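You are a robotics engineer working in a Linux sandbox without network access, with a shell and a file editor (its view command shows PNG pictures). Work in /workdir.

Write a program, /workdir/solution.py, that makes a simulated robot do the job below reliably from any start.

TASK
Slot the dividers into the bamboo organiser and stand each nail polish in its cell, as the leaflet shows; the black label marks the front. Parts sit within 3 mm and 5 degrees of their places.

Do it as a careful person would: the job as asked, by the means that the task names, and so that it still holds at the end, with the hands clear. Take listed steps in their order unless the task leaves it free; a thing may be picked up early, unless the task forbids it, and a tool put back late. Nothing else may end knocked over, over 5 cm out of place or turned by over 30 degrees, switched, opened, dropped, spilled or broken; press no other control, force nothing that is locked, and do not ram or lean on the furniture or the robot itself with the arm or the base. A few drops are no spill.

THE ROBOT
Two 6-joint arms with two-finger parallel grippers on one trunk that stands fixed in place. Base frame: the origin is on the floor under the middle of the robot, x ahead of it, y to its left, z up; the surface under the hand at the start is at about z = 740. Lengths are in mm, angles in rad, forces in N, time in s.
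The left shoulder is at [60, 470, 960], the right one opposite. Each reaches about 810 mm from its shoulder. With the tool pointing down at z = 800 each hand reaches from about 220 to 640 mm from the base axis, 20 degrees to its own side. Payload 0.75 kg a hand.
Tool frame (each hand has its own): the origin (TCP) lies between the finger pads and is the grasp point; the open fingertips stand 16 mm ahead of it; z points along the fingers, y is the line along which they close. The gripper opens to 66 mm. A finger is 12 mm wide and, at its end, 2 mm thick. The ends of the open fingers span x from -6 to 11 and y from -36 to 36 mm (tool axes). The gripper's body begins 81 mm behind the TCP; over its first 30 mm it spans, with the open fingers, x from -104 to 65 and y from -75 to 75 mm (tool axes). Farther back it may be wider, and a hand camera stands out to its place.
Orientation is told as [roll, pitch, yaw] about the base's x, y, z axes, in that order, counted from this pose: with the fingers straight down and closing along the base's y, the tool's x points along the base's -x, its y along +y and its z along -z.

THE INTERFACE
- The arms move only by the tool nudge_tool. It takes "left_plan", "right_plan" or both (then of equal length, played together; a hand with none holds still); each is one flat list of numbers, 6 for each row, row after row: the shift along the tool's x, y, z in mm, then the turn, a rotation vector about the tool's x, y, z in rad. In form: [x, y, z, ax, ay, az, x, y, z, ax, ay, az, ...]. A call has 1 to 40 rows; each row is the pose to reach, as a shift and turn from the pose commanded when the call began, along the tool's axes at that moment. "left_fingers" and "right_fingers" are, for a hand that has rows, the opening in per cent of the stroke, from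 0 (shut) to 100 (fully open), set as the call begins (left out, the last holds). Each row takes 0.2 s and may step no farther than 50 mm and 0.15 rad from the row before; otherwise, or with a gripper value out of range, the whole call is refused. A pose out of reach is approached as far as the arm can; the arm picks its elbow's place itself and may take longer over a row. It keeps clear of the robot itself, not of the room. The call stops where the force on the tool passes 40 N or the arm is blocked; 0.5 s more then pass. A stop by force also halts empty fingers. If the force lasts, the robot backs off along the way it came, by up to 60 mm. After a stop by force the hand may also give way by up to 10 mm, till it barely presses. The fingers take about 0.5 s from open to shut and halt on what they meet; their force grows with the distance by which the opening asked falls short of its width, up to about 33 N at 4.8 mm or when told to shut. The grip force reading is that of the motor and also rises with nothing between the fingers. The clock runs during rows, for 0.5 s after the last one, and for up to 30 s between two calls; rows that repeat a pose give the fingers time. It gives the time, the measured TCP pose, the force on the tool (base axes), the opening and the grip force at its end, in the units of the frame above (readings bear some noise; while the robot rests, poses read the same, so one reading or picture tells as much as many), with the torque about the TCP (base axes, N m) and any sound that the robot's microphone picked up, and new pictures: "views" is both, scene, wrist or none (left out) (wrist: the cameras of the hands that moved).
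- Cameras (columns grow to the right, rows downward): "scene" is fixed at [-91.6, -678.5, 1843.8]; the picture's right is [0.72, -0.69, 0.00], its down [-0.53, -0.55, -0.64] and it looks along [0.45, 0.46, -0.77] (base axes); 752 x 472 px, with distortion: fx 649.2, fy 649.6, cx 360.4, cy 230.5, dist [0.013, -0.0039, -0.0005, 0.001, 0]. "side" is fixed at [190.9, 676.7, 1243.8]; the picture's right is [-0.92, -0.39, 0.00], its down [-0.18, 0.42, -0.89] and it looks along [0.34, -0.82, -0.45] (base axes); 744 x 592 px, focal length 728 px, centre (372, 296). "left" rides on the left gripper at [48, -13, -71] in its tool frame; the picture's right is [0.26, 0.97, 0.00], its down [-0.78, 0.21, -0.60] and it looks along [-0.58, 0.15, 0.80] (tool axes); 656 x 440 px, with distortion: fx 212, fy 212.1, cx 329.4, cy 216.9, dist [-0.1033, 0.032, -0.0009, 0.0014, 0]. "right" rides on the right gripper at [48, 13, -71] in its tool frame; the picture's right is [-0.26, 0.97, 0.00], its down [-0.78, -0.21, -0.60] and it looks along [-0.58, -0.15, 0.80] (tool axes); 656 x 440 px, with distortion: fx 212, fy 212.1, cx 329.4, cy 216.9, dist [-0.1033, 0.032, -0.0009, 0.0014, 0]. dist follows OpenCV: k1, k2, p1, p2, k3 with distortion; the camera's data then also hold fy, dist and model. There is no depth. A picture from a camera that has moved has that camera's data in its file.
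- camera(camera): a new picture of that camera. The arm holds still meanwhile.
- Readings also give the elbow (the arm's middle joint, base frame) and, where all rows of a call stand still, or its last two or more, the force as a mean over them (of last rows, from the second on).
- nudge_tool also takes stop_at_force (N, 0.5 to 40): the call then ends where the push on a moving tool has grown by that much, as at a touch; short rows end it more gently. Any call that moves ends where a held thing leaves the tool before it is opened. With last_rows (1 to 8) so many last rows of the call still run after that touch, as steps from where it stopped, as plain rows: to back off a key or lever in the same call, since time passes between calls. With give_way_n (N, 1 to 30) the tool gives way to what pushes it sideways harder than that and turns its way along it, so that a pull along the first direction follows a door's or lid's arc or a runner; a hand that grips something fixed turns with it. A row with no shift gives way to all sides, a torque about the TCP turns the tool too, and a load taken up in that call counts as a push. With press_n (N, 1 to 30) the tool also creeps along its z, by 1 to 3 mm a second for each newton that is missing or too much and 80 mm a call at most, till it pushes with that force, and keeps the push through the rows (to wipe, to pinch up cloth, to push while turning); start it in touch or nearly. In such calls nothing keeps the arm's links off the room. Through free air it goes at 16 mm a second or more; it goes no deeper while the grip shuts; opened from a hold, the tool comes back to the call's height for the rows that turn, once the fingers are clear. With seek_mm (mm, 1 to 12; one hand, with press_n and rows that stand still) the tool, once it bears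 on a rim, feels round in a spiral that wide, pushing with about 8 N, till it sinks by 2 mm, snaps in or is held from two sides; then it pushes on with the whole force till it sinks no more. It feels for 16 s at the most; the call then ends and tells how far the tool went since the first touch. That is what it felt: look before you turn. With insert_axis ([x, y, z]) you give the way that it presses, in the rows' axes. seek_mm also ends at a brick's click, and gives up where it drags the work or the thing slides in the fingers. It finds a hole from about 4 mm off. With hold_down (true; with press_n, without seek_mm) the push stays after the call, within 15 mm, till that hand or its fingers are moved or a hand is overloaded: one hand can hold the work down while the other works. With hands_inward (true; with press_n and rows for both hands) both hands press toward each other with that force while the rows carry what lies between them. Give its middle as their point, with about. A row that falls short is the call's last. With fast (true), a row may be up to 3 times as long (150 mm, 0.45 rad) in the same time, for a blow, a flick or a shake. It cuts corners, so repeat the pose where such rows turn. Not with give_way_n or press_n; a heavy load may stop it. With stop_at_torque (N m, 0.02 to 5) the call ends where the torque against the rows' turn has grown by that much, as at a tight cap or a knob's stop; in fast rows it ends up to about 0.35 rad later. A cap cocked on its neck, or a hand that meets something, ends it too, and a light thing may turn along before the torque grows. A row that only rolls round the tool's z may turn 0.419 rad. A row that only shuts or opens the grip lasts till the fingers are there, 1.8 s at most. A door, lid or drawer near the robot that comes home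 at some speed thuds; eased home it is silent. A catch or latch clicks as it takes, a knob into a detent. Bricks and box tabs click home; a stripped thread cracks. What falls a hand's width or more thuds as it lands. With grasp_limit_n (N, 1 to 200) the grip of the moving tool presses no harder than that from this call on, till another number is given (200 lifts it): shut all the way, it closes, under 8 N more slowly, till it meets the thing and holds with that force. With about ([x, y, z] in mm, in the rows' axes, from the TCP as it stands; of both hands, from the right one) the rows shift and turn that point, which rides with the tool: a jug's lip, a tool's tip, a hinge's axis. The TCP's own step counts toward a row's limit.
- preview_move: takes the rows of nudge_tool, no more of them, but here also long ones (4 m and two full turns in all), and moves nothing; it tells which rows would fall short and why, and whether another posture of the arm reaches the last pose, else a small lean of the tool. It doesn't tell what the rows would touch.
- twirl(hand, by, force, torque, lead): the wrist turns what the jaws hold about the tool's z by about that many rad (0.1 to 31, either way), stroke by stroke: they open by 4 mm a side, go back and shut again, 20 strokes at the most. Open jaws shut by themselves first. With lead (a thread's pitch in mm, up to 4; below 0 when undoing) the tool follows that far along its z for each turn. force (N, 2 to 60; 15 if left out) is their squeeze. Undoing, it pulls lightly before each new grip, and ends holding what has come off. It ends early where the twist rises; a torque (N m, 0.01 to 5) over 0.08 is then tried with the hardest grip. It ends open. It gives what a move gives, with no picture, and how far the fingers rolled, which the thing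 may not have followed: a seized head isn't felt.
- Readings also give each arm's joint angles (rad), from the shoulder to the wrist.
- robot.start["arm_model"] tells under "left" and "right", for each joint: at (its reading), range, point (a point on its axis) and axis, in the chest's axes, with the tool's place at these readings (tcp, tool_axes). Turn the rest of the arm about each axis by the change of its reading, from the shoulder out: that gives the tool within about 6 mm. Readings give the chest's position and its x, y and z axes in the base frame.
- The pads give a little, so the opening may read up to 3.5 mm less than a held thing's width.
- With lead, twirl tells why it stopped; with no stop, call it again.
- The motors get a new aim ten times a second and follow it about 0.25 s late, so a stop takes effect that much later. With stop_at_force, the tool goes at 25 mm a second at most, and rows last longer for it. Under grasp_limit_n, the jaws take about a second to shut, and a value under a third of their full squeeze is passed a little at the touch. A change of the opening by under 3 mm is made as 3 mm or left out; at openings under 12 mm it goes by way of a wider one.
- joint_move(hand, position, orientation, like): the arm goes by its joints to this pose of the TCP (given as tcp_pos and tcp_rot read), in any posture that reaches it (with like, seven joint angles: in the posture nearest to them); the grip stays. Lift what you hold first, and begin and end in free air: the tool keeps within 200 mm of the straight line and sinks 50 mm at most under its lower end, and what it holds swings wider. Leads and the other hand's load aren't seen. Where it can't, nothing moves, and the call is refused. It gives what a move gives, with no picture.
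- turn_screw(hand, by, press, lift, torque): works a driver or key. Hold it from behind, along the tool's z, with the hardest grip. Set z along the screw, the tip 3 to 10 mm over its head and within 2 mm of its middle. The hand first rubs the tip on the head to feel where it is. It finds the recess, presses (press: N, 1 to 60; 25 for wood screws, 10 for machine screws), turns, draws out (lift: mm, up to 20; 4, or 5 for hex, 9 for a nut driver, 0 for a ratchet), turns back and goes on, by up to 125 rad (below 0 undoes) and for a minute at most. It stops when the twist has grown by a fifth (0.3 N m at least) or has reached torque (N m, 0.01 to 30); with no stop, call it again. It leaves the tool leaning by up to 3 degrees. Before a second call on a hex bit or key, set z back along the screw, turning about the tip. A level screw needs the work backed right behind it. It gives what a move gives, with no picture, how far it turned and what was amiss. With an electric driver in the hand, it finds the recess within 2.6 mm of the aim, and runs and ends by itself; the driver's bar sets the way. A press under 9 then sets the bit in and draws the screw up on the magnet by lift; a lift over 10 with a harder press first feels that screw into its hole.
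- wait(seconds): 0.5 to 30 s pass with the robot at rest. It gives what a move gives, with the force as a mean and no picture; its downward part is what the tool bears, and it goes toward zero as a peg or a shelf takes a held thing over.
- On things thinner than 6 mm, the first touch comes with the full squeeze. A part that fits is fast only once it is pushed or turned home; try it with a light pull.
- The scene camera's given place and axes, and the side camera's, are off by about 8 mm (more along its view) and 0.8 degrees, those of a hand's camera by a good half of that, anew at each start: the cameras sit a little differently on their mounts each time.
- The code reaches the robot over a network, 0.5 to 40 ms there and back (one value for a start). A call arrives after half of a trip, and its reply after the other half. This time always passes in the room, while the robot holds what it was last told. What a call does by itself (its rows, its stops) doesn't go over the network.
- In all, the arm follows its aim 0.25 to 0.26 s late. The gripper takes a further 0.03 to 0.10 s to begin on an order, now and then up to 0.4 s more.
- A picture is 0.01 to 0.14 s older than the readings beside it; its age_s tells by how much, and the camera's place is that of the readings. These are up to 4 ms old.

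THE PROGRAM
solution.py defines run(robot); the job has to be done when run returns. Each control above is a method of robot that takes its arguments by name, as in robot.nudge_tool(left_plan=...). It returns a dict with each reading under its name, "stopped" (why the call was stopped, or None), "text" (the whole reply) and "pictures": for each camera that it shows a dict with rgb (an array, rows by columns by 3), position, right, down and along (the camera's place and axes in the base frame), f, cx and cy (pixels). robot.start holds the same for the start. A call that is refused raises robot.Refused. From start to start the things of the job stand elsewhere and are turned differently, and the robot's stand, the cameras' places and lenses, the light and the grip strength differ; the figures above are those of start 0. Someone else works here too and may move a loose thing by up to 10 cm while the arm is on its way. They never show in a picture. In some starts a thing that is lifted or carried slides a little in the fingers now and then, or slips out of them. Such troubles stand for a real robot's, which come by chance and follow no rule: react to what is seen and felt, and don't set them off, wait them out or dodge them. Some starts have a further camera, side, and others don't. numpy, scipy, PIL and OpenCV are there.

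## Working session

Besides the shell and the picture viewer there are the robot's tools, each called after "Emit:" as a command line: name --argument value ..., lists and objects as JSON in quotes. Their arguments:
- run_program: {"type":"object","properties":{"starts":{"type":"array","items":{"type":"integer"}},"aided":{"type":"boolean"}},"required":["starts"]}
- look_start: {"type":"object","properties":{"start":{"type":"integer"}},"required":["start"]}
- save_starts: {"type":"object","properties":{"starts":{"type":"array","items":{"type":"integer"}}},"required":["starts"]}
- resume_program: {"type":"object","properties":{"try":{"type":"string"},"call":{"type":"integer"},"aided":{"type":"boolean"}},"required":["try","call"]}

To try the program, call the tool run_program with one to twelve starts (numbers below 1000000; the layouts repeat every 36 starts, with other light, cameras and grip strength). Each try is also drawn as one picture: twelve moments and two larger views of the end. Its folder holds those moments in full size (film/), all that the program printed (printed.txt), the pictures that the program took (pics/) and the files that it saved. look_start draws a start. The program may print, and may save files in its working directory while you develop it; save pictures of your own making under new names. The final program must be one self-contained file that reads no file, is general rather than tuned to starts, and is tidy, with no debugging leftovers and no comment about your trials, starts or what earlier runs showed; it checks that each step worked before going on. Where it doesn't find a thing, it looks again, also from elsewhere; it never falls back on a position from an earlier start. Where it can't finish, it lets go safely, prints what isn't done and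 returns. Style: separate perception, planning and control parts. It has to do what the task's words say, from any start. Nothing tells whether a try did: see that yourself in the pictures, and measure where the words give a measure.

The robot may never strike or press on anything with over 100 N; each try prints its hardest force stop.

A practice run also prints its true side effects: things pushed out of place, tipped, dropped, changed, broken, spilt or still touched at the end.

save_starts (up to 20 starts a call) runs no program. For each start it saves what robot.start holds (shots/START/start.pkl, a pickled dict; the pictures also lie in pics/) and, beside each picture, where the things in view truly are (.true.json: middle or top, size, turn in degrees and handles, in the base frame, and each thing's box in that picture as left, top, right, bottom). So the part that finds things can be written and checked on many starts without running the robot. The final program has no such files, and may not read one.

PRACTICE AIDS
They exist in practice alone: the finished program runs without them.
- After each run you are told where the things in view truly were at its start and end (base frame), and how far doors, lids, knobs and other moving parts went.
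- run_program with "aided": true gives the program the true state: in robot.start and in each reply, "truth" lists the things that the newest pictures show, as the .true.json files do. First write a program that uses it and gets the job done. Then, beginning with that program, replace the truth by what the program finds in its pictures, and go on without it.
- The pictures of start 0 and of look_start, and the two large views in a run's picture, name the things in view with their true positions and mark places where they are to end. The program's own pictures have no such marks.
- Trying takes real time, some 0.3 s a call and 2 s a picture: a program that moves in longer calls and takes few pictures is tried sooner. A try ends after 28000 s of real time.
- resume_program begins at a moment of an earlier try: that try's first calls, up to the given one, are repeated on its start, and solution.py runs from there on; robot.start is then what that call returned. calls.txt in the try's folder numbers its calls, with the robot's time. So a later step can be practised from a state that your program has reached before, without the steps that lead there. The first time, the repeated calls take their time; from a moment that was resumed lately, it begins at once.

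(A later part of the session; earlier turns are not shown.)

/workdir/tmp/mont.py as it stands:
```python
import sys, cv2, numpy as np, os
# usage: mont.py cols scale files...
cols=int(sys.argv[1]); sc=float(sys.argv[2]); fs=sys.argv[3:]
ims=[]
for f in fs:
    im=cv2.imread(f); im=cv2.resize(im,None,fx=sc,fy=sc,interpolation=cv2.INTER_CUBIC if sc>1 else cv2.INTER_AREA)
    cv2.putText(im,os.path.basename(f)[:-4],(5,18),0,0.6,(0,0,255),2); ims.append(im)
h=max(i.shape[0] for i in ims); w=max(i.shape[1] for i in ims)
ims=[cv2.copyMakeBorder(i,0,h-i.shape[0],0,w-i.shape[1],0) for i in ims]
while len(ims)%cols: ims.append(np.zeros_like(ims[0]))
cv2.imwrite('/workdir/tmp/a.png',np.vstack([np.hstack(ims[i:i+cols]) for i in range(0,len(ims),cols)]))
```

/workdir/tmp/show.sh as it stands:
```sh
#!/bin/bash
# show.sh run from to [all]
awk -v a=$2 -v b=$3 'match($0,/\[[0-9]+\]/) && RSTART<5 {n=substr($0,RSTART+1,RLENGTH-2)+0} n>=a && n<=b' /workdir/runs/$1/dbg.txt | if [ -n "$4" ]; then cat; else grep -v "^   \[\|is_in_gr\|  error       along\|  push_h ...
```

View /workdir/runs/028_start43/film.png

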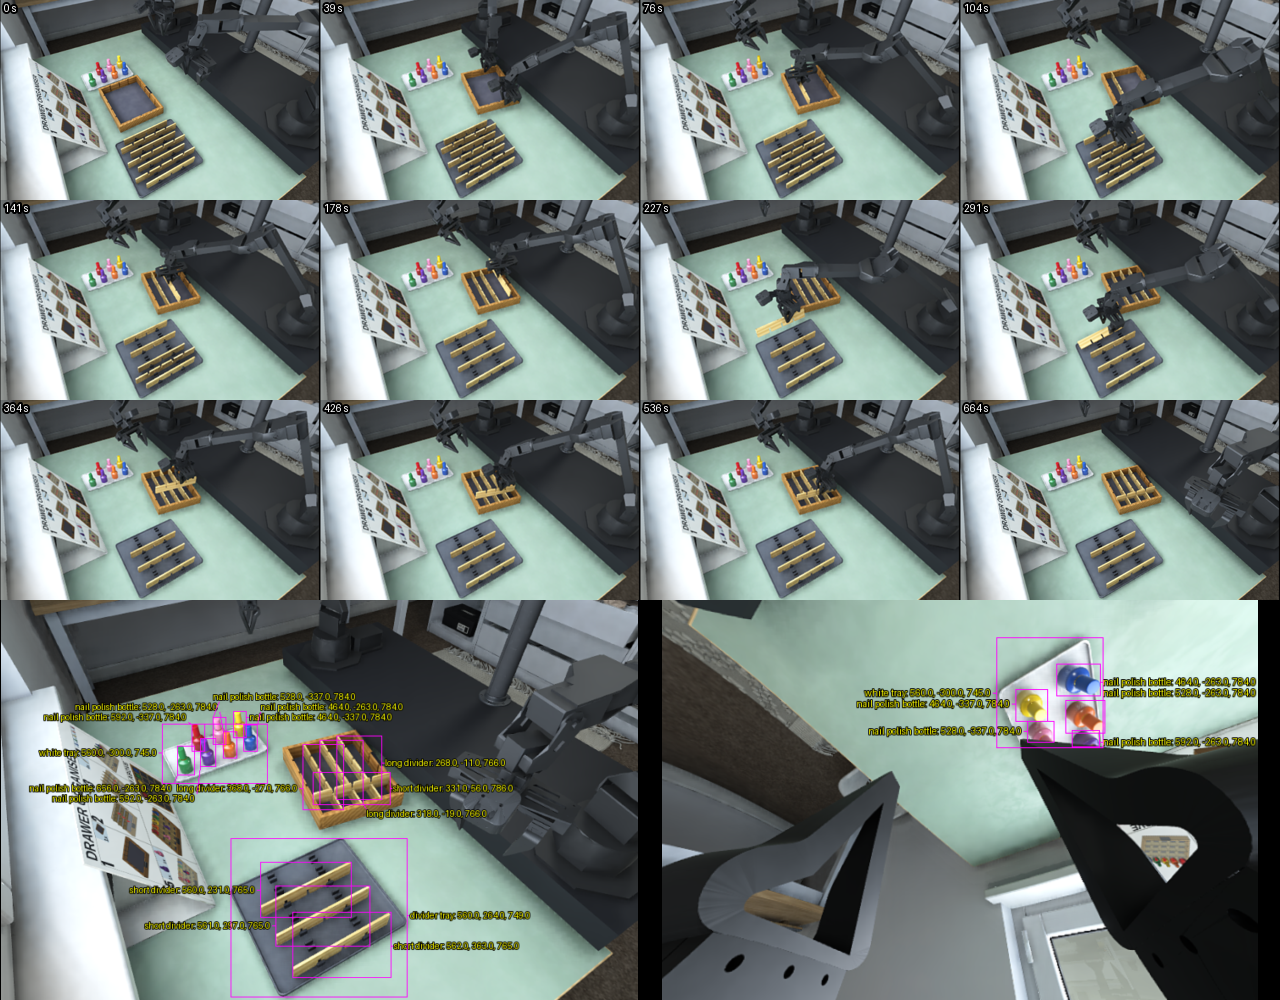

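```bash
cd /workdir && tmp/show.sh 028_start43 123 163 all; cd runs/028_start43; python ../../tmp/mont.py 3 0.5 d125.jpg d127.jpg d129.jpg d147.jpg d149.jpg d151.jpg d155.jpg d162.jpg d177.jpg
```

```text
[123] t=235 seek divider 1
   [125] left : orgr 0.98/328 s0.4 rack 0.99/564 s1.1 div1 0.30/169 s2.2 div1 0.10/69 s0.5 
   [127] left : orgr 0.96/439 s1.5 rack 0.84/518 s0.8 div1 0.07/129 s0.9 div1 0.06/104 s0.9 
   [129] left : orgr 0.91/395 s0.7 rack 0.97/472 s0.8 div1 0.13/166 s1.1 div1 0.08/48 s2.5 
      suspect [769.  47. 821.] z-axis [0.44 0.07 0.9 ] x-axis [ 0.12  0.98 -0.13]
   [131] left : orgr 0.00/0 s-1.0 rack 0.97/76 s0.7 div1 0.01/74 s0.6 div1 0.00/0 s-1.0 div1 0.18/119 s1.8 div1 0.32/119 s2.4 
   [133] left : orgr 0.00/0 s-1.0 rack 1.00/11 s0.7 div1 0.32/44 s3.7 div1 0.00/0 s-1.0 div1 0.32/121 s2.2 div1 0.34/120 s1.7 
   [135] left : orgr 0.00/0 s-1.0 rack 0.89/61 s0.7 div1 0.11/44 s0.3 div1 0.00/0 s-1.0 div1 0.32/113 s2.5 div1 0.25/122 s1.9 
      suspect [767.  50. 824.] z-axis [0.35 0.1  0.93] x-axis [ 0.06  0.99 -0.13]
   [137] left : orgr 0.00/0 s-1.0 rack 0.89/437 s0.7 div1 0.06/141 s0.4 div1 0.00/0 s-1.0 div1 0.32/19 s2.4 div1 0.32/19 s2.1 
   [139] left : orgr 0.98/43 s0.5 rack 0.91/495 s0.8 div1 0.24/148 s1.5 div1 0.00/0 s-1.0 div1 0.00/0 s-1.0 div1 0.00/0 s-1.0 
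   [141] left : orgr 0.97/492 s1.7 rack 0.92/317 s0.5 div1 0.12/69 s0.6 div1 0.14/57 s1.3 div1 0.27/64 s0.6 div1 0.27/63 s0.5 
   [143] left : orgr 0.96/1002 s1.5 rack 0.87/223 s1.4 div1 0.05/62 s0.1 div1 0.07/123 s1.2 div1 0.27/52 s1.1 div1 0.18/51 s1.0 
   [145] left : orgr 0.00/0 s-1.0 rack 0.92/230 s0.6 div1 0.25/147 s2.0 div1 0.00/0 s-1.0 div1 0.38/16 s0.3 div1 0.33/18 s0.3 
      suspect [588. 145. 763.] z-axis [ 0.05 -0.88  0.47] x-axis [-1.   -0.05  0.01]
   [147] left : orgr 0.97/329 s0.7 rack 0.97/600 s0.7 div1 0.23/192 s1.1 div1 0.08/52 s0.3 div1 0.74/138 s3.9 div1 0.83/130 s2.6 
   [149] left : orgr 0.97/458 s1.2 rack 0.91/539 s1.1 div1 0.80/121 s3.0 | div1 true-est [-0.8  2.2  0.1] tilt 90
   [151] left : orgr 0.98/440 s0.9 rack 0.96/523 s0.9 div1 0.79/131 s0.7 | div1 true-est [-0.9  2.3  0.2] tilt 90
      is_in_grooves along 227.1 side [108.3 149.5] up [-25.1 -26. ] F [-0.6, -0.2, -6.8]
[151] t=282 take divider 1
      grip divider 1 [587. 184. 762.] z-axis [-0.02  1.   -0.03] x-axis [-1.   -0.02 -0.  ] open 56 width 40 crowd 0 held [ 25.  14. -20.] tilt 5
   [153] left : rack 0.88/680 s0.8 div1 0.74/211 s1.5 | div1 true-est [-0.9  2.3  0. ] tilt 90
   [155] left : rack 0.87/480 s1.0 div1 0.73/238 s1.4 | div1 true-est [-0.9  2.4 -0.1] tilt 90
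[159] t=298 hover divider 1
[159] t=298 set_down left
      rest [347.  77. 790.] z-axis [0.18 0.98 0.  ] x-axis [-0.98  0.18 -0.01]
   [161] right: orgr 0.75/534 s1.0 
   [162] left : orgr 0.89/967 s2.1 
   [161] right: rack 0.79/276 s2.0 
   [162] left : rack 0.33/48 s0.9 
   [161] right: div1 0.54/84 s0.7 | div1 true-est [ 1.7  0.1 -0.2] tilt 91
   [162] left : div1 0.61/220 s0.3 | div1 true-est [ 1.   0.  -0.9] tilt 91
```

View /workdir/tmp/a.png

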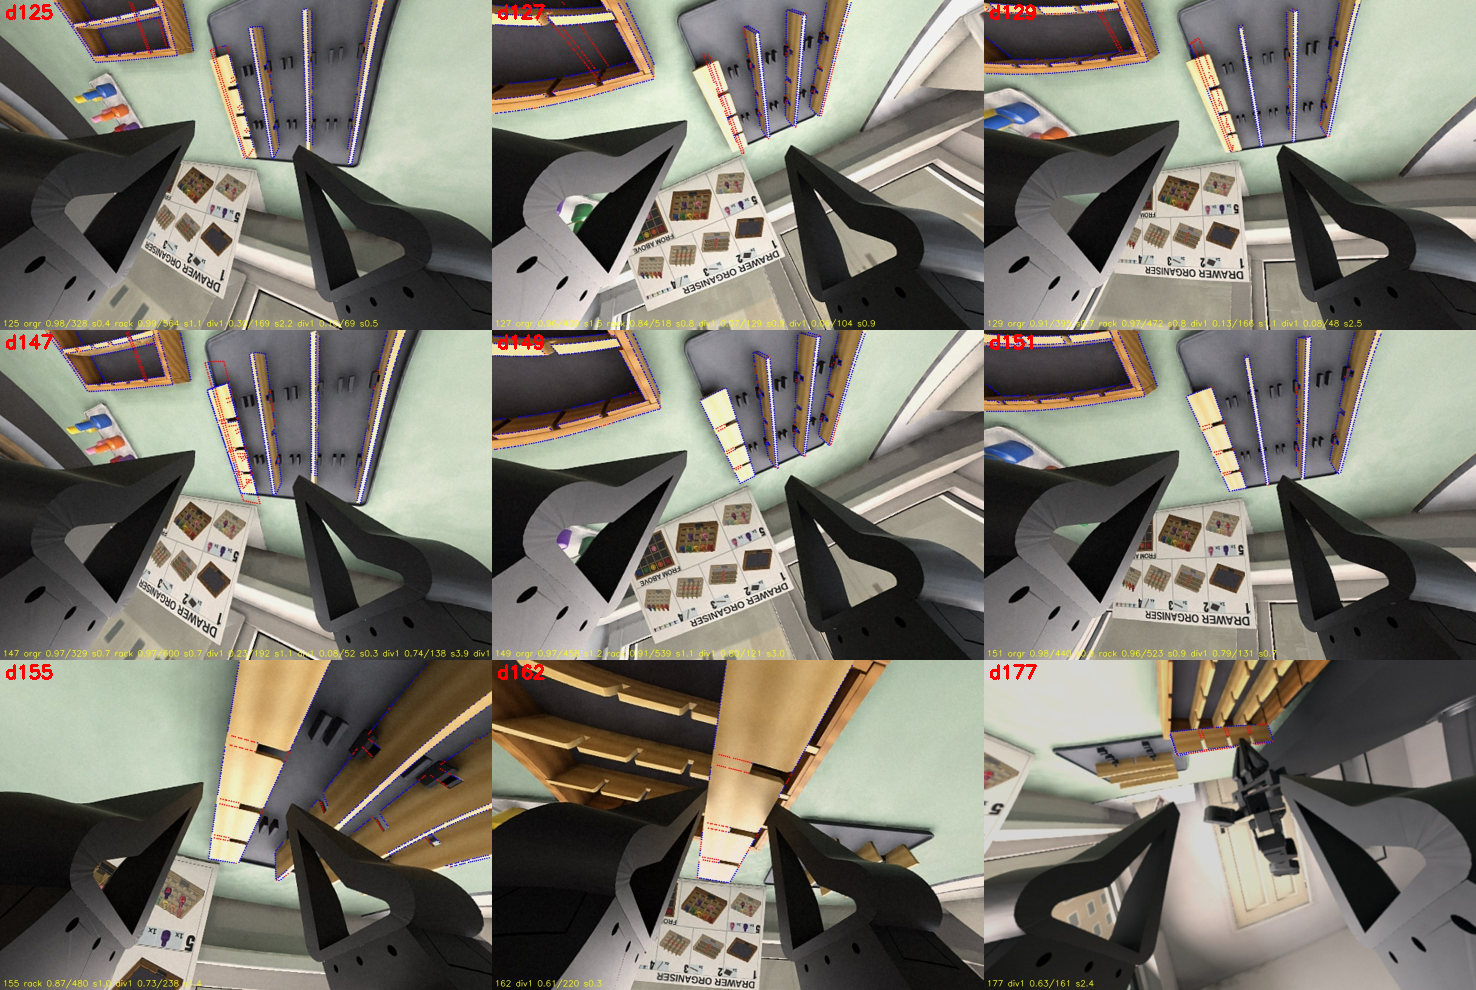

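```bash
cd /workdir && tmp/show.sh 028_start62 0 300
```

```text
OPT {'seek': 12, 'drop': {'divider 4': [['rack', 0, 3, 80, 0, 10, 0]], 'divider 3': [['base', 380, 200, 880, -20, 10, 0]], 'yellow': [['base', 500, -250, 860, 10, 20, 10]
[2] t=2 survey
[2] t=2 search
[11] t=18 slide
[39] t=61 take divider 2
      grip divider 2 [554.  90. 786.] z-axis [-0.  0.  1.] x-axis [1.   0.04 0.  ] open 19 width 5 crowd 10 held [  7.  -0. -15.] tilt 20
[47] t=76 hover divider 2
      hover       along 7.0 side [-1.4 -2. ] up [22.3 43.2] F [2.4, -2.3, 3.4]
      enter_near_groove along 1.4 side [-0.3  0.9] up [-7.3 13.7] F [12.7, -21.8, -4.5]
      enter_far_groove along 1.4 side [-0.3  0.9] up [-7.3 13.7] F [12.7, -21.8, -4.5]
      enter_far_groove along 0.1 side [0.3 2.2] up [-6.3  7.8] F [-9.5, 13.4, 1.7]
      enter_far_groove along 0.9 side [-0.7 -1.8] up [-7.4 -5.4] F [-4.5, 7.1, 1.8]
[61] t=102 push_home divider 2
      error divider 2 0.7 [-0.8  0.1  0.5]
[67] t=112 take divider 4
      grip divider 4 [552. 156. 786.] z-axis [-0.  0.  1.] x-axis [1.   0.04 0.  ] open 19 width 5 crowd 5 held [  5.  -0. -15.] tilt 15
[75] t=126 hover divider 4
[77] INJECTED DROP
[80] TROUBLE long divider 4 slipped out of the fingers
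[81] t=139 seek divider 4
[87] t=149 take divider 4
      grip divider 4 [544. 155. 786.] z-axis [ 0.   -0.07  1.  ] x-axis [ 1.    0.04 -0.  ] open 24 width 5 crowd 16 held [  3.   1. -15.] tilt 10
[95] t=163 hover divider 4
      hover       along 7.6 side [-1.8 -1.2] up [13.  40.1] F [3.2, -5.5, 4.9]
      hover       along 4.2 side [1.1 1.3] up [24.7 41.7] F [2.9, -5.4, 4.7]
      enter_near_groove along 0.4 side [-0.4 -1.3] up [-10.9   7.3] F [11.9, -21.2, -3.9]
      enter_far_groove along 0.4 side [-0.4 -1.3] up [-10.9   7.3] F [11.9, -21.2, -3.9]
      enter_far_groove along 0.5 side [-0.5 -1.1] up [-11.3   7.2] F [-1.7, 2.5, 3.1]
      enter_far_groove along -0.3 side [-0.3 -0.3] up [-10.9  -5.9] F [-8.0, 13.8, 1.4]
[113] t=193 push_home divider 4
      error divider 4 0.2 [-0.   0.6  0.1]
[119] t=202 take divider 6
      grip divider 6 [549. 222. 787.] z-axis [-0.  0.  1.] x-axis [1.   0.04 0.  ] open 19 width 5 crowd 5 held [  3.  -0. -15.] tilt 10
[127] t=218 hover divider 6
      hover       along 5.5 side [ 0.5 -0.1] up [10.6 48.9] F [1.4, -3.4, 4.6]
      hover       along 2.5 side [-0.1 -0.8] up [24.1 39.3] F [1.2, -1.0, 3.2]
      enter_near_groove along 0.7 side [-0.1 -1.4] up [-4.6  2.7] F [8.3, -23.6, -4.8]
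      enter_far_groove along 0.7 side [-0.1 -1.4] up [-4.6  2.7] F [8.3, -23.6, -4.8]
      enter_far_groove along 0.8 side [-0.6 -0.7] up [-5.4  5.7] F [10.9, -27.2, -3.4]
      enter_far_groove along 0.7 side [-0.   2.3] up [-4.7  0.8] F [-7.7, 21.5, 0.4]
[145] TROUBLE long divider 6 does not find its second groove
[146] t=251 hover divider 6
      hover       along 3.2 side [ 0.5 -0.6] up [27.8 43.9] F [2.3, -5.9, 3.9]
      enter_near_groove along 0.9 side [-0.1  0.2] up [-7.9  5.4] F [11.2, -27.1, -3.6]
      enter_far_groove along 0.9 side [-0.1  0.2] up [-7.9  5.4] F [11.2, -27.1, -3.6]
      enter_far_groove along 0.3 side [0.3 0.5] up [-6.9  6.1] F [1.3, -3.9, -6.6]
      enter_far_groove along 0.3 side [ 0.2 -0.6] up [-8.4 -3. ] F [-0.7, 2.8, 2.4]
[160] t=274 push_home divider 6
      error divider 6 -0.1 [-0.2 -0.  -0.1]
[166] t=284 slide
[194] t=330 take divider 1
      grip divider 1 [555.  57. 788.] z-axis [-0.  0.  1.] x-axis [1.   0.03 0.  ] open 19 width 5 crowd 0 held [-17.  -0. -10.] tilt 34
[203] t=350 hover divider 1
      hover       along 6.9 side [ 0.5 -0.5] up [25.1 45.4] F [-8.8, 13.3, 2.8]
      enter_near_groove along 1.2 side [-0.2 -4.5] up [-9.3  7.9] F [15.2, -21.3, -6.5]
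      enter_far_groove along 1.2 side [-0.2 -4.5] up [-9.3  7.9] F [15.2, -21.3, -6.5]
      enter_far_groove along 0.3 side [0.  0.2] up [-6.6  8.3] F [-10.7, 17.1, 2.6]
      enter_far_groove along 0.9 side [-0.3 -1.7] up [-9.5 -1.1] F [-6.5, 11.3, 3.8]
[217] TROUBLE short divider 1 does not find its second groove
[218] t=379 hover divider 1
      hover       along 3.8 side [-1.3 -1.7] up [24.  41.8] F [-0.3, -0.8, 4.2]
      enter_near_groove along 1.0 side [0.4 0.8] up [-8.6 11.5] F [14.3, -22.6, -5.1]
      enter_far_groove along 1.0 side [0.4 0.8] up [-8.6 11.5] F [14.3, -22.6, -5.1]
      enter_far_groove along 0.4 side [0.1 0.8] up [-7.4  6.8] F [-11.4, 17.3, 0.5]
      enter_far_groove along 0.3 side [-0.3 -1.4] up [-8.7 -4.1] F [-7.3, 11.4, 2.7]
[232] t=401 push_home divider 1
      error divider 1 0.1 [ 0.6 -0.1 -0.1]
[238] t=411 take divider 3
      grip divider 3 [552. 123. 788.] z-axis [-0.  0.  1.] x-axis [1.   0.03 0.  ] open 19 width 5 crowd 0 held [-18.  -0. -10.] tilt 30
[246] t=425 hover divider 3
[248] INJECTED DROP
[251] TROUBLE short divider 3 slipped out of the fingers
[252] t=440 seek divider 3
      suspect [381. 192. 788.] z-axis [-0.12 -0.08  0.99] x-axis [ 0.92 -0.38  0.08]
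[264] t=457 take divider 3
      grip divider 3 [382. 193. 790.] z-axis [-0.09  0.    1.  ] x-axis [ 0.92 -0.38  0.09] open 21 width 5 crowd 0 held [-22.   1. -15.] tilt 10
[272] t=472 hover divider 3
[272] t=472 set_down left
      rest [280. 150. 780.] z-axis [0. 0. 1.] x-axis [ 0.2  -0.98  0.  ]
[280] TROUBLE short divider 3 cannot be brought to its place as it is held
[281] t=492 take divider 3
      grip divider 3 [280. 150. 780.] z-axis [0. 0. 1.] x-axis [ 0.2  -0.98  0.  ] open 19 width 5 crowd 0 held [-22.  -0. -15.] tilt 10
[290] t=510 hover divider 3
[290] t=510 set_down left
      rest [280. 150. 780.] z-axis [0. 0. 1.] x-axis [ 0.2  -0.98  0.  ]
[298] TROUBLE short divider 3 cannot be brought to its place as it is held
[299] t=530 take divider 3
      grip divider 3 [280. 150. 780.] z-axis [0. 0. 1.] x-axis [ 0.2  -0.98  0.  ] open 19 width 5 crowd 0 held [-22.  -0. -15.] tilt 10
```

View /workdir/runs/028_start62/film.png

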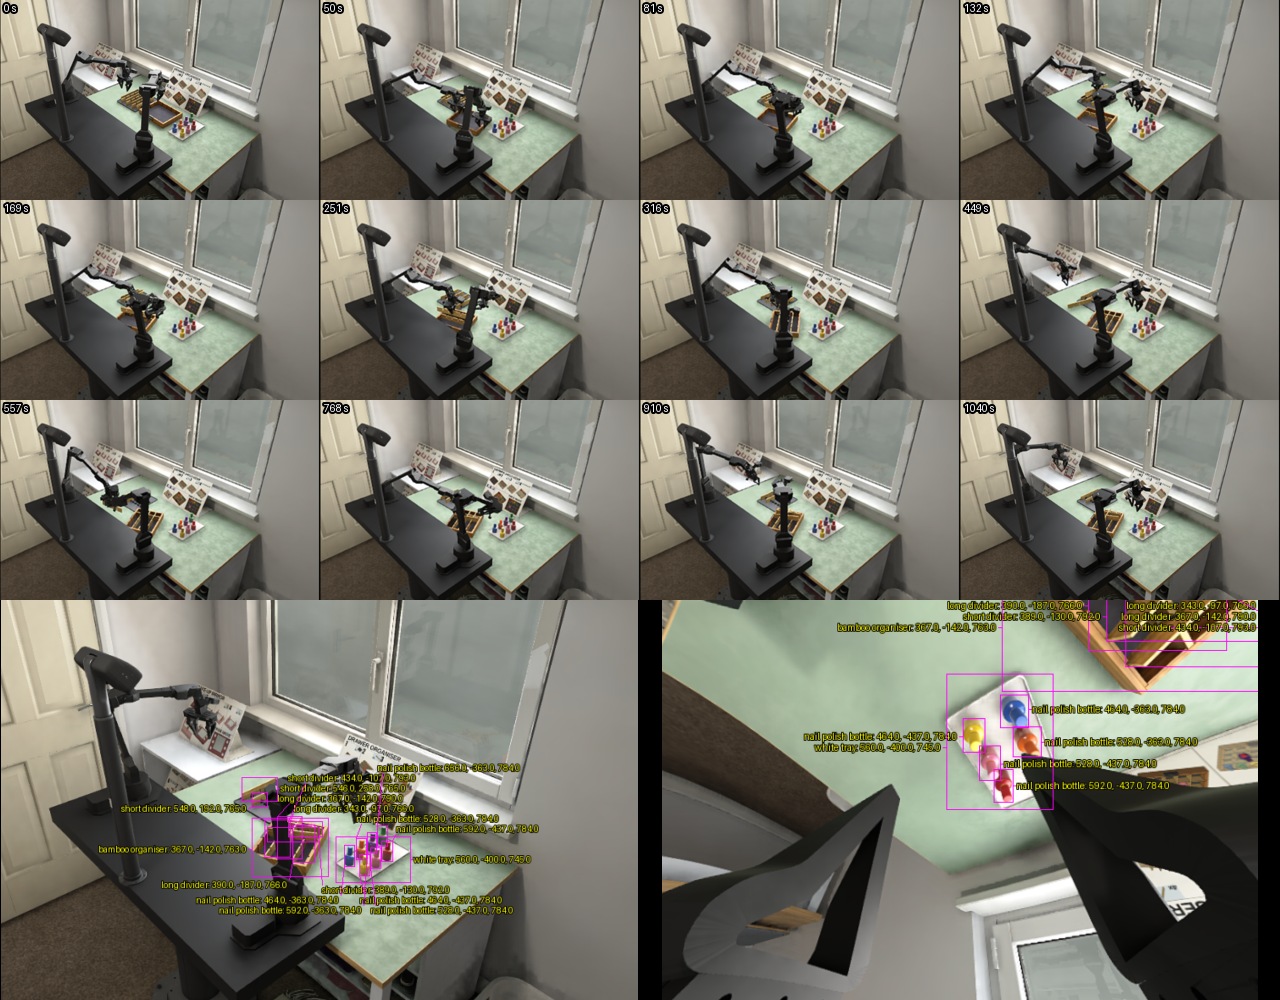

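```bash
cd /workdir && wc -l src/* && cat src/90_job.py
```

```text
     7 src/00_head.py
   211 src/10_geometry.py
   239 src/20_models.py
   304 src/30_vision.py
   103 src/40_estimate.py
   238 src/50_scene.py
   241 src/60_planning.py
   138 src/65_places.py
   200 src/70_control.py
   237 src/80_worker.py
   308 src/90_job.py
  2226 total
# --------------------------------------------------------------------------------------------------
# Control, part 3: the job, step by step. A step starts from what the scene holds, checks its result
# and raises Trouble if that is amiss; the hands are then made safe and the step is tried again.
# --------------------------------------------------------------------------------------------------

TRIES, TRIES_PER_HOLD = 12, 4
INSET, SLOPE = 3.0, 16.0
TOLERANCE = 2.8


class Job(Worker):
    def __init__(self, robot):
        super().__init__(robot)
        self.undone, self.pushed, self.tries_with_hold = list(PARTS), set(), 0

    # The organiser

    def survey(self):
        """Finds all things, and by its label the organiser's front."""
        scene = self.scene
        self.search(["organiser", "rack", *CELLS])
        feet = np.array([scene.pose(colour)[:2, 3] for colour in CELLS])
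        self.tray = rectangle(pose((*(feet.max(0) + feet.min(0)) / 2, 0)), np.ptp(feet, axis=0) / 2 + 41)
        for lookout in LOOKOUTS[2:]:
            self.go_to_lookout(lookout)
            votes = sum(scene.label_side(view) for view in self.body.look(SIDES) if scene.locate([view], "organiser"))
            if votes < 0:
                scene.place("organiser", "table", scene.pose("organiser") @ HALF_TURN, level_spread(5, 2))
            if votes:
                return
        raise Trouble("the organiser's label is not seen")

    def slide_map(self):
        return SlideMap(self.scene.chains, self.scene.pose("organiser"), self.outlines())

    def slide(self, goal):
        """Takes the organiser by its side walls and slides it over the table."""
        body, scene = self.body, self.scene

        def route():
            path = self.slide_map().path(goal)
            holds, count = plan_wall_grips(scene.chains, path)
            if count < 2:
                raise Trouble("there is no free way for the organiser")
            return path[:count], {side: Grip(scene.pose("organiser") @ hold, WALL_OPENING, WALL + RIB) for side, hold in holds.items()}

        for _ in range(4):
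            if distance(scene.pose("organiser"), goal) < 10:
                return
            grips = self.reach_for("organiser", lambda: route()[1], {})
            path = route()[0]
            self.close_on("organiser", grips)
            holds = {side: scene.pose(f"{side} tool", "organiser") for side in SIDES}
            places = [blend(a, b, part) for a, b in zip([scene.pose("organiser"), *path[1:]], path[1:]) for part in (0.5, 1)]
            try:
                body.follow({side: [place @ holds[side] for place in places] for side in SIDES}, free=False, rest=2)
            finally:
                moved = blend(*[body.tool(side) @ inverse(holds[side]) for side in SIDES], 0.5)
                scene.place("organiser", "table", flat_pose(*moved[:2, 3], path[0][2, 3], yaw_of(moved)), level_spread(5, 2))
            body.fingers(dict.fromkeys(SIDES, WALL_OPENING))
            self.lift(SIDES, 70)
            self.expect(SIDES, "organiser")
        raise Trouble("the organiser does not slide to where it is wanted")

    def prepare(self, stages):
        """Slides the organiser to where the first of these stages can be done, unless it stands well."""
        if stage_efforts(self.scene.chains, self.scene.pose("organiser"), stages[0]).max() > MOST_EFFORT:
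            goal = self.slide_map().workplace(stages)
            if goal is None:
                raise Trouble("there is no place for the organiser within reach")
            self.slide(goal)

    def hold(self, name, stages):
        """Has a part in hand. A hold with which too many tries have failed is given up."""
        if self.scene.held(hand_for(name)) != name:
            self.prepare(stages)
            self.take(name)
            self.tries_with_hold = 0
        self.tries_with_hold += 1
        if self.tries_with_hold > TRIES_PER_HOLD:
            self.take_anew(name)

    def take_anew(self, name):
        self.set_down(hand_for(name))
        raise Trouble(f"{title(name)} cannot be brought to its place as it is held")

    # Dividers. Their slot is given in the organiser's frame, with its x pointing away from the shoulder.

    def misfit(self, name, slot):
        """A divider's two bottom corners in its slot's frame: how far along it, sideways and over the rim they are."""
        ends = np.outer((-1, 1), X * DIVIDER_HALF[DIVIDER_KINDS[name]])
        place = nearest_half_turn(self.scene.pose(name, "organiser"), slot)
        return (apply(inverse(slot) @ place, ends - Z * DIVIDER_HEIGHT) - ends).T

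    def is_in_grooves(self, name):
        along, aside, above = self.misfit(name, SLOTS[name])
        return self.scene.is_upright(name) and np.abs(along).max() < 10 and np.abs(aside).max() < 4 and above.max() < -5

    def entry(self, name, slot, inset, near, far):
        """The tool's pose that holds the divider at its slot: so far from the near wall, its ends this high."""
        return self.scene.pose("organiser") @ slot @ entry_pose(DIVIDER_KINDS[name], inset, near, far) @ self.scene.pose("left tool", name)

    def hover(self, name, slot):
        """Brings the held divider over its slot, near end low, and sees how it lies in the fingers."""
        scene, place = self.scene, self.scene.pose("organiser") @ slot
        for _ in range(4):
            tools = np.array([self.entry(name, slot, *spot) for spot in ((INSET, 0, SLOPE), (0, -DIVIDER_HEIGHT, -DIVIDER_HEIGHT))])
            if not serves(DIVIDER_KINDS[name], scene.pose("left tool", name)) or strain(scene.chains["left"], tools, 0).max() > 0:
                self.take_anew(name)
            above = self.entry(name, slot, INSET, 24, 24 + SLOPE)
            self.travel({"left": self.raised("left", above, 10), **self.watcher("left", place[:3, 3] + Z * 15, place[:3, 0])},
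                        clear=RIM + 35)
            self.body.move({"left": self.raised("left", above, 0)}, step=8)
            self.watch("left", 6, 4)
            if (np.abs(self.misfit(name, slot) - [(INSET, INSET), (0, 0), (24, 24 + SLOPE)]).max() < 8
                    and serves(DIVIDER_KINDS[name], scene.pose("left tool", name))):
                return
        raise Trouble(f"{title(name)} does not come over its slot")

    def feel_in(self, name, start, end, way, swing, swings, offset=0.0):
        """Moves the held divider while swinging one of its ends from side to side, so that this finds its groove."""
        arm, corner = self.body.arms["left"], X * way * DIVIDER_HALF[DIVIDER_KINDS[name]] - Z * DIVIDER_HEIGHT
        held, goals = self.scene.pose(name, "left tool"), []
        for part in np.linspace(0, 1, 6 * swings + 1)[1:]:
            tool = blend(start, end, part)
            point, anchor = apply(tool @ held, [corner, corner * (-1, 1, 1)])
            goals.append(arm.swung(tool, anchor, point, way * offset + swing * np.sin(swings * np.pi * part)))
        self.body.follow({"left": goals}, free=False)

    def enter_near_groove(self, name, slot):
        """Sets the near end into its groove and draws it against the wall."""
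        for height in (12, 4):
            tool = self.entry(name, slot, INSET, height, height + SLOPE)
            corner = apply(tool @ self.scene.pose(name, "left tool"), (-DIVIDER_HALF[DIVIDER_KINDS[name]], 0, -DIVIDER_HEIGHT))
            tool = self.body.arms["left"].eased(tool, corner)
            self.body.move({"left": tool}, step=6)
        inside, along = shifted(tool, -12 * Z), (self.scene.pose("organiser") @ slot)[:3, 0]
        self.feel_in(name, tool, inside, -1, 3.0, 3)
        self.feel_in(name, inside, shifted(inside, -4 * Z - (INSET + 2.5) * along), -1, 1.5, 2)
        self.watch("left", 0.7, 3)
        if self.misfit(name, slot)[2, 0] > -3:
            raise Trouble(f"{title(name)} does not find its first groove")

    def enter_far_groove(self, name, slot):
        """Lowers the far end, the near one staying against the wall."""
        near, far = np.minimum(self.misfit(name, slot)[2], (-7, 4))
        start, end = self.entry(name, slot, -1.5, near, far), self.entry(name, slot, -4, near, min(far - 6, -10))
        self.body.move({"left": start}, step=5, free=False)
        self.feel_in(name, start, end, 1, 3.0, 5, -self.misfit(name, slot)[1, 1])
        self.watch("left", 0.7, 3)
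        if self.misfit(name, slot)[2].max() > -2.5:
            raise Trouble(f"{title(name)} does not find its second groove")

    def push_home(self, name, slot):
        """Levels the divider in its grooves and pushes it down, the harder the more it sticks; then lets go."""
        body, scene = self.body, self.scene
        depth, floor = min(self.misfit(name, slot)[2].min(), -12), -DIVIDER_HEIGHT
        body.move({"left": [self.entry(name, slot, -1, z, z) for z in (depth, floor - 4)]}, step=6, free=False)
        for beyond in (12, 22):
            if self.misfit(name, slot)[2].mean() > floor + 1:
                body.move({"left": self.raised("left", self.entry(name, slot, -1, floor, floor), -beyond)}, step=6, free=False)
        scene.place(name, "organiser", scene.pose(name), spread((0.6, 0.4, 3), (0.3, 1.5, 0.2)))
        scene.loosen("organiser", level_spread(1.5, 0.5))
        self.let_go("left", DIVIDER_OPENING)

    def fit_divider(self, name):
        """Puts a divider in. One that sticks in its grooves is pushed once more, and after that drawn out again."""
        scene = self.scene
        if name in scene.lost:
            self.seek(name)
        started = not scene.held("left") and self.is_in_grooves(name)
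        if started and self.check(name):
            return
        self.hold(name, ["long", "short", "bottles"][DIVIDER_KINDS[name] == "short":])
        slot = inverse(scene.pose("organiser")) @ facing_away(scene.chains["left"], scene.pose("organiser") @ SLOTS[name])
        if started and name not in self.pushed:
            self.pushed.add(name)
        else:
            self.pushed.discard(name)
            if self.body.tool("left")[2, 3] < TABLE + RIM + 40:
                self.lift(["left"], DIVIDER_LIFT, step=15)
            self.hover(name, slot)
            self.enter_near_groove(name, slot)
            self.enter_far_groove(name, slot)
        self.push_home(name, slot)
        if not self.check(name):
            raise Trouble(f"{title(name)} does not go all the way down")

    # Bottles

    def put_bottle(self, colour):
        """Lowers the held bottle into the middle of its cell and lets go."""
        body, scene = self.body, self.scene
        turned = plan_turn(scene, scene.chains["right"], colour)
        if turned is None:
            self.take_anew(colour)

        def tool_at(height):
            return scene.pose("organiser") @ CELLS[colour] @ pose(Z * height) @ turned @ scene.pose("right tool", colour)

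        watcher = self.watcher("right", apply(scene.pose("organiser") @ CELLS[colour], Z * (RIM + 9)))
        self.travel({"right": tool_at(RIM + 22), **watcher})
        body.move({"right": tool_at(RIM + 12)}, step=10)
        self.watch("right", 5, 3)
        if distance(body.tool("right"), tool_at(RIM + 12), 60) > 12:
            raise Trouble(f"{title(colour)} is not over its cell")
        for heights in ((RIM - 3, 22, 11, 2.5), (16, 9, 2.5), (16, 9, 2.5)):
            body.descend({"right": tool_at(0)}, heights, scene.pose(colour, "right tool")[:3, 3])
            foot = scene.pose(colour, "organiser")[:2, 3]
            if np.linalg.norm(foot - CELLS[colour][:2, 3]) < 1.1:
                break
        scene.put(colour, "organiser", flat_pose(*foot, FLOOR, yaw_of(turned)), spread((2, 2, 0.3), (0.5, 0.5, 0)))
        self.let_go("right", BOTTLE_RELEASE)

    def stand_bottle(self, colour):
        if colour in self.scene.lost:
            self.seek(colour)
        if not self.scene.held("right") and self.error(colour) < 10 and self.check(colour):
            return
        self.hold(colour, ["bottles"])
        self.put_bottle(colour)
        if not self.check(colour):
            raise Trouble(f"{title(colour)} is not in the middle of its cell")

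    # Checks

    def error(self, name):
        """How far a part is from its place. For a divider in its grooves that is how high it still stands."""
        if name in CELLS:
            return distance(self.scene.pose(name, "organiser"), CELLS[name], 0) if self.scene.is_upright(name) else np.inf
        return self.misfit(name, SLOTS[name])[2].max() + DIVIDER_HEIGHT if self.is_in_grooves(name) else np.inf

    def check(self, name):
        """Whether both hands' cameras see a part well within the tolerance of its place."""
        if name not in self.observe([other_hand(hand_for(name)), hand_for(name)], ["organiser", name]):
            self.scene.lose(name)
            raise Trouble(f"{title(name)} is not seen at its place")
        good = self.error(name) < (2.0 if name in CELLS else 2.5)
        if good and name in SLOTS:
            self.scene.put(name, "organiser", SLOTS[name], spread((0.3, 0.2, 0.1), 0.1))
        return good

    def inspect(self, names):
        """Looks at the organiser from three sides; gives those of the parts that are not seen at their places."""
        scene, side, seen = self.scene, hand_for(names[0]), set()
        for name in names:
            scene.loosen(name, spread((2, 2, 0), 0) if name in CELLS else spread((0, 0, 1.5), (0, 0.5, 0)))
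        for view in self.tour(side, viewpoints(scene.chains[side], apply(scene.pose("organiser"), Z * RIM))):
            seen |= {name for name in names if scene.track(view, name)}
        amiss = [name for name in names if name not in seen or self.error(name) > TOLERANCE]
        for name in names:
            if name in SLOTS and name not in amiss:
                scene.put(name, "organiser", SLOTS[name], spread((0.3, 0.2, 0.1), 0.1))
        return amiss

    # The whole job

    def attempt(self, step, *arguments, tries=TRIES):
        for count in range(1, tries + 1):
            try:
                self.recover()
                return step(*arguments)
            except Trouble:
                if count == tries:
                    raise

    def put_all(self, step, names, home=None):
        """Puts parts in, slides the organiser home if that is given, and mends what an inspection then shows."""
        amiss = names
        for _ in range(3):
            for name in amiss:
                self.attempt(step, name)
                self.undone.remove(name)
            try:
                if home is not None:
                    self.attempt(self.slide, home, tries=4)
            except Trouble as trouble:
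                print("The organiser is not back where it stood:", trouble)
            amiss = self.attempt(self.inspect, names)
            self.undone += amiss
            if not amiss:
                return
        raise Trouble("not all parts stay in their places")

    def do(self):
        self.attempt(self.survey, tries=3)
        home = self.scene.pose("organiser")
        self.put_all(self.fit_divider, list(SLOTS))
        self.put_all(self.stand_bottle, list(CELLS), home)

    def withdraw(self):
        """Sets down what is still held, and takes both hands up and away."""
        for side in SIDES:
            if self.scene.held(side):
                self.set_down(side)
        self.go_to_lookout(LOOKOUTS[-1])


def run(robot):
    job = Job(robot)
    try:
        job.do()
    except Trouble as trouble:
        print(f"Stopped: {trouble}. Not in place:", ", ".join(map(title, job.undone)) or "nothing that is known")
    try:
        job.attempt(job.withdraw, tries=3)
    except Trouble as trouble:
        print("The hands could not be taken clear:", trouble)
```

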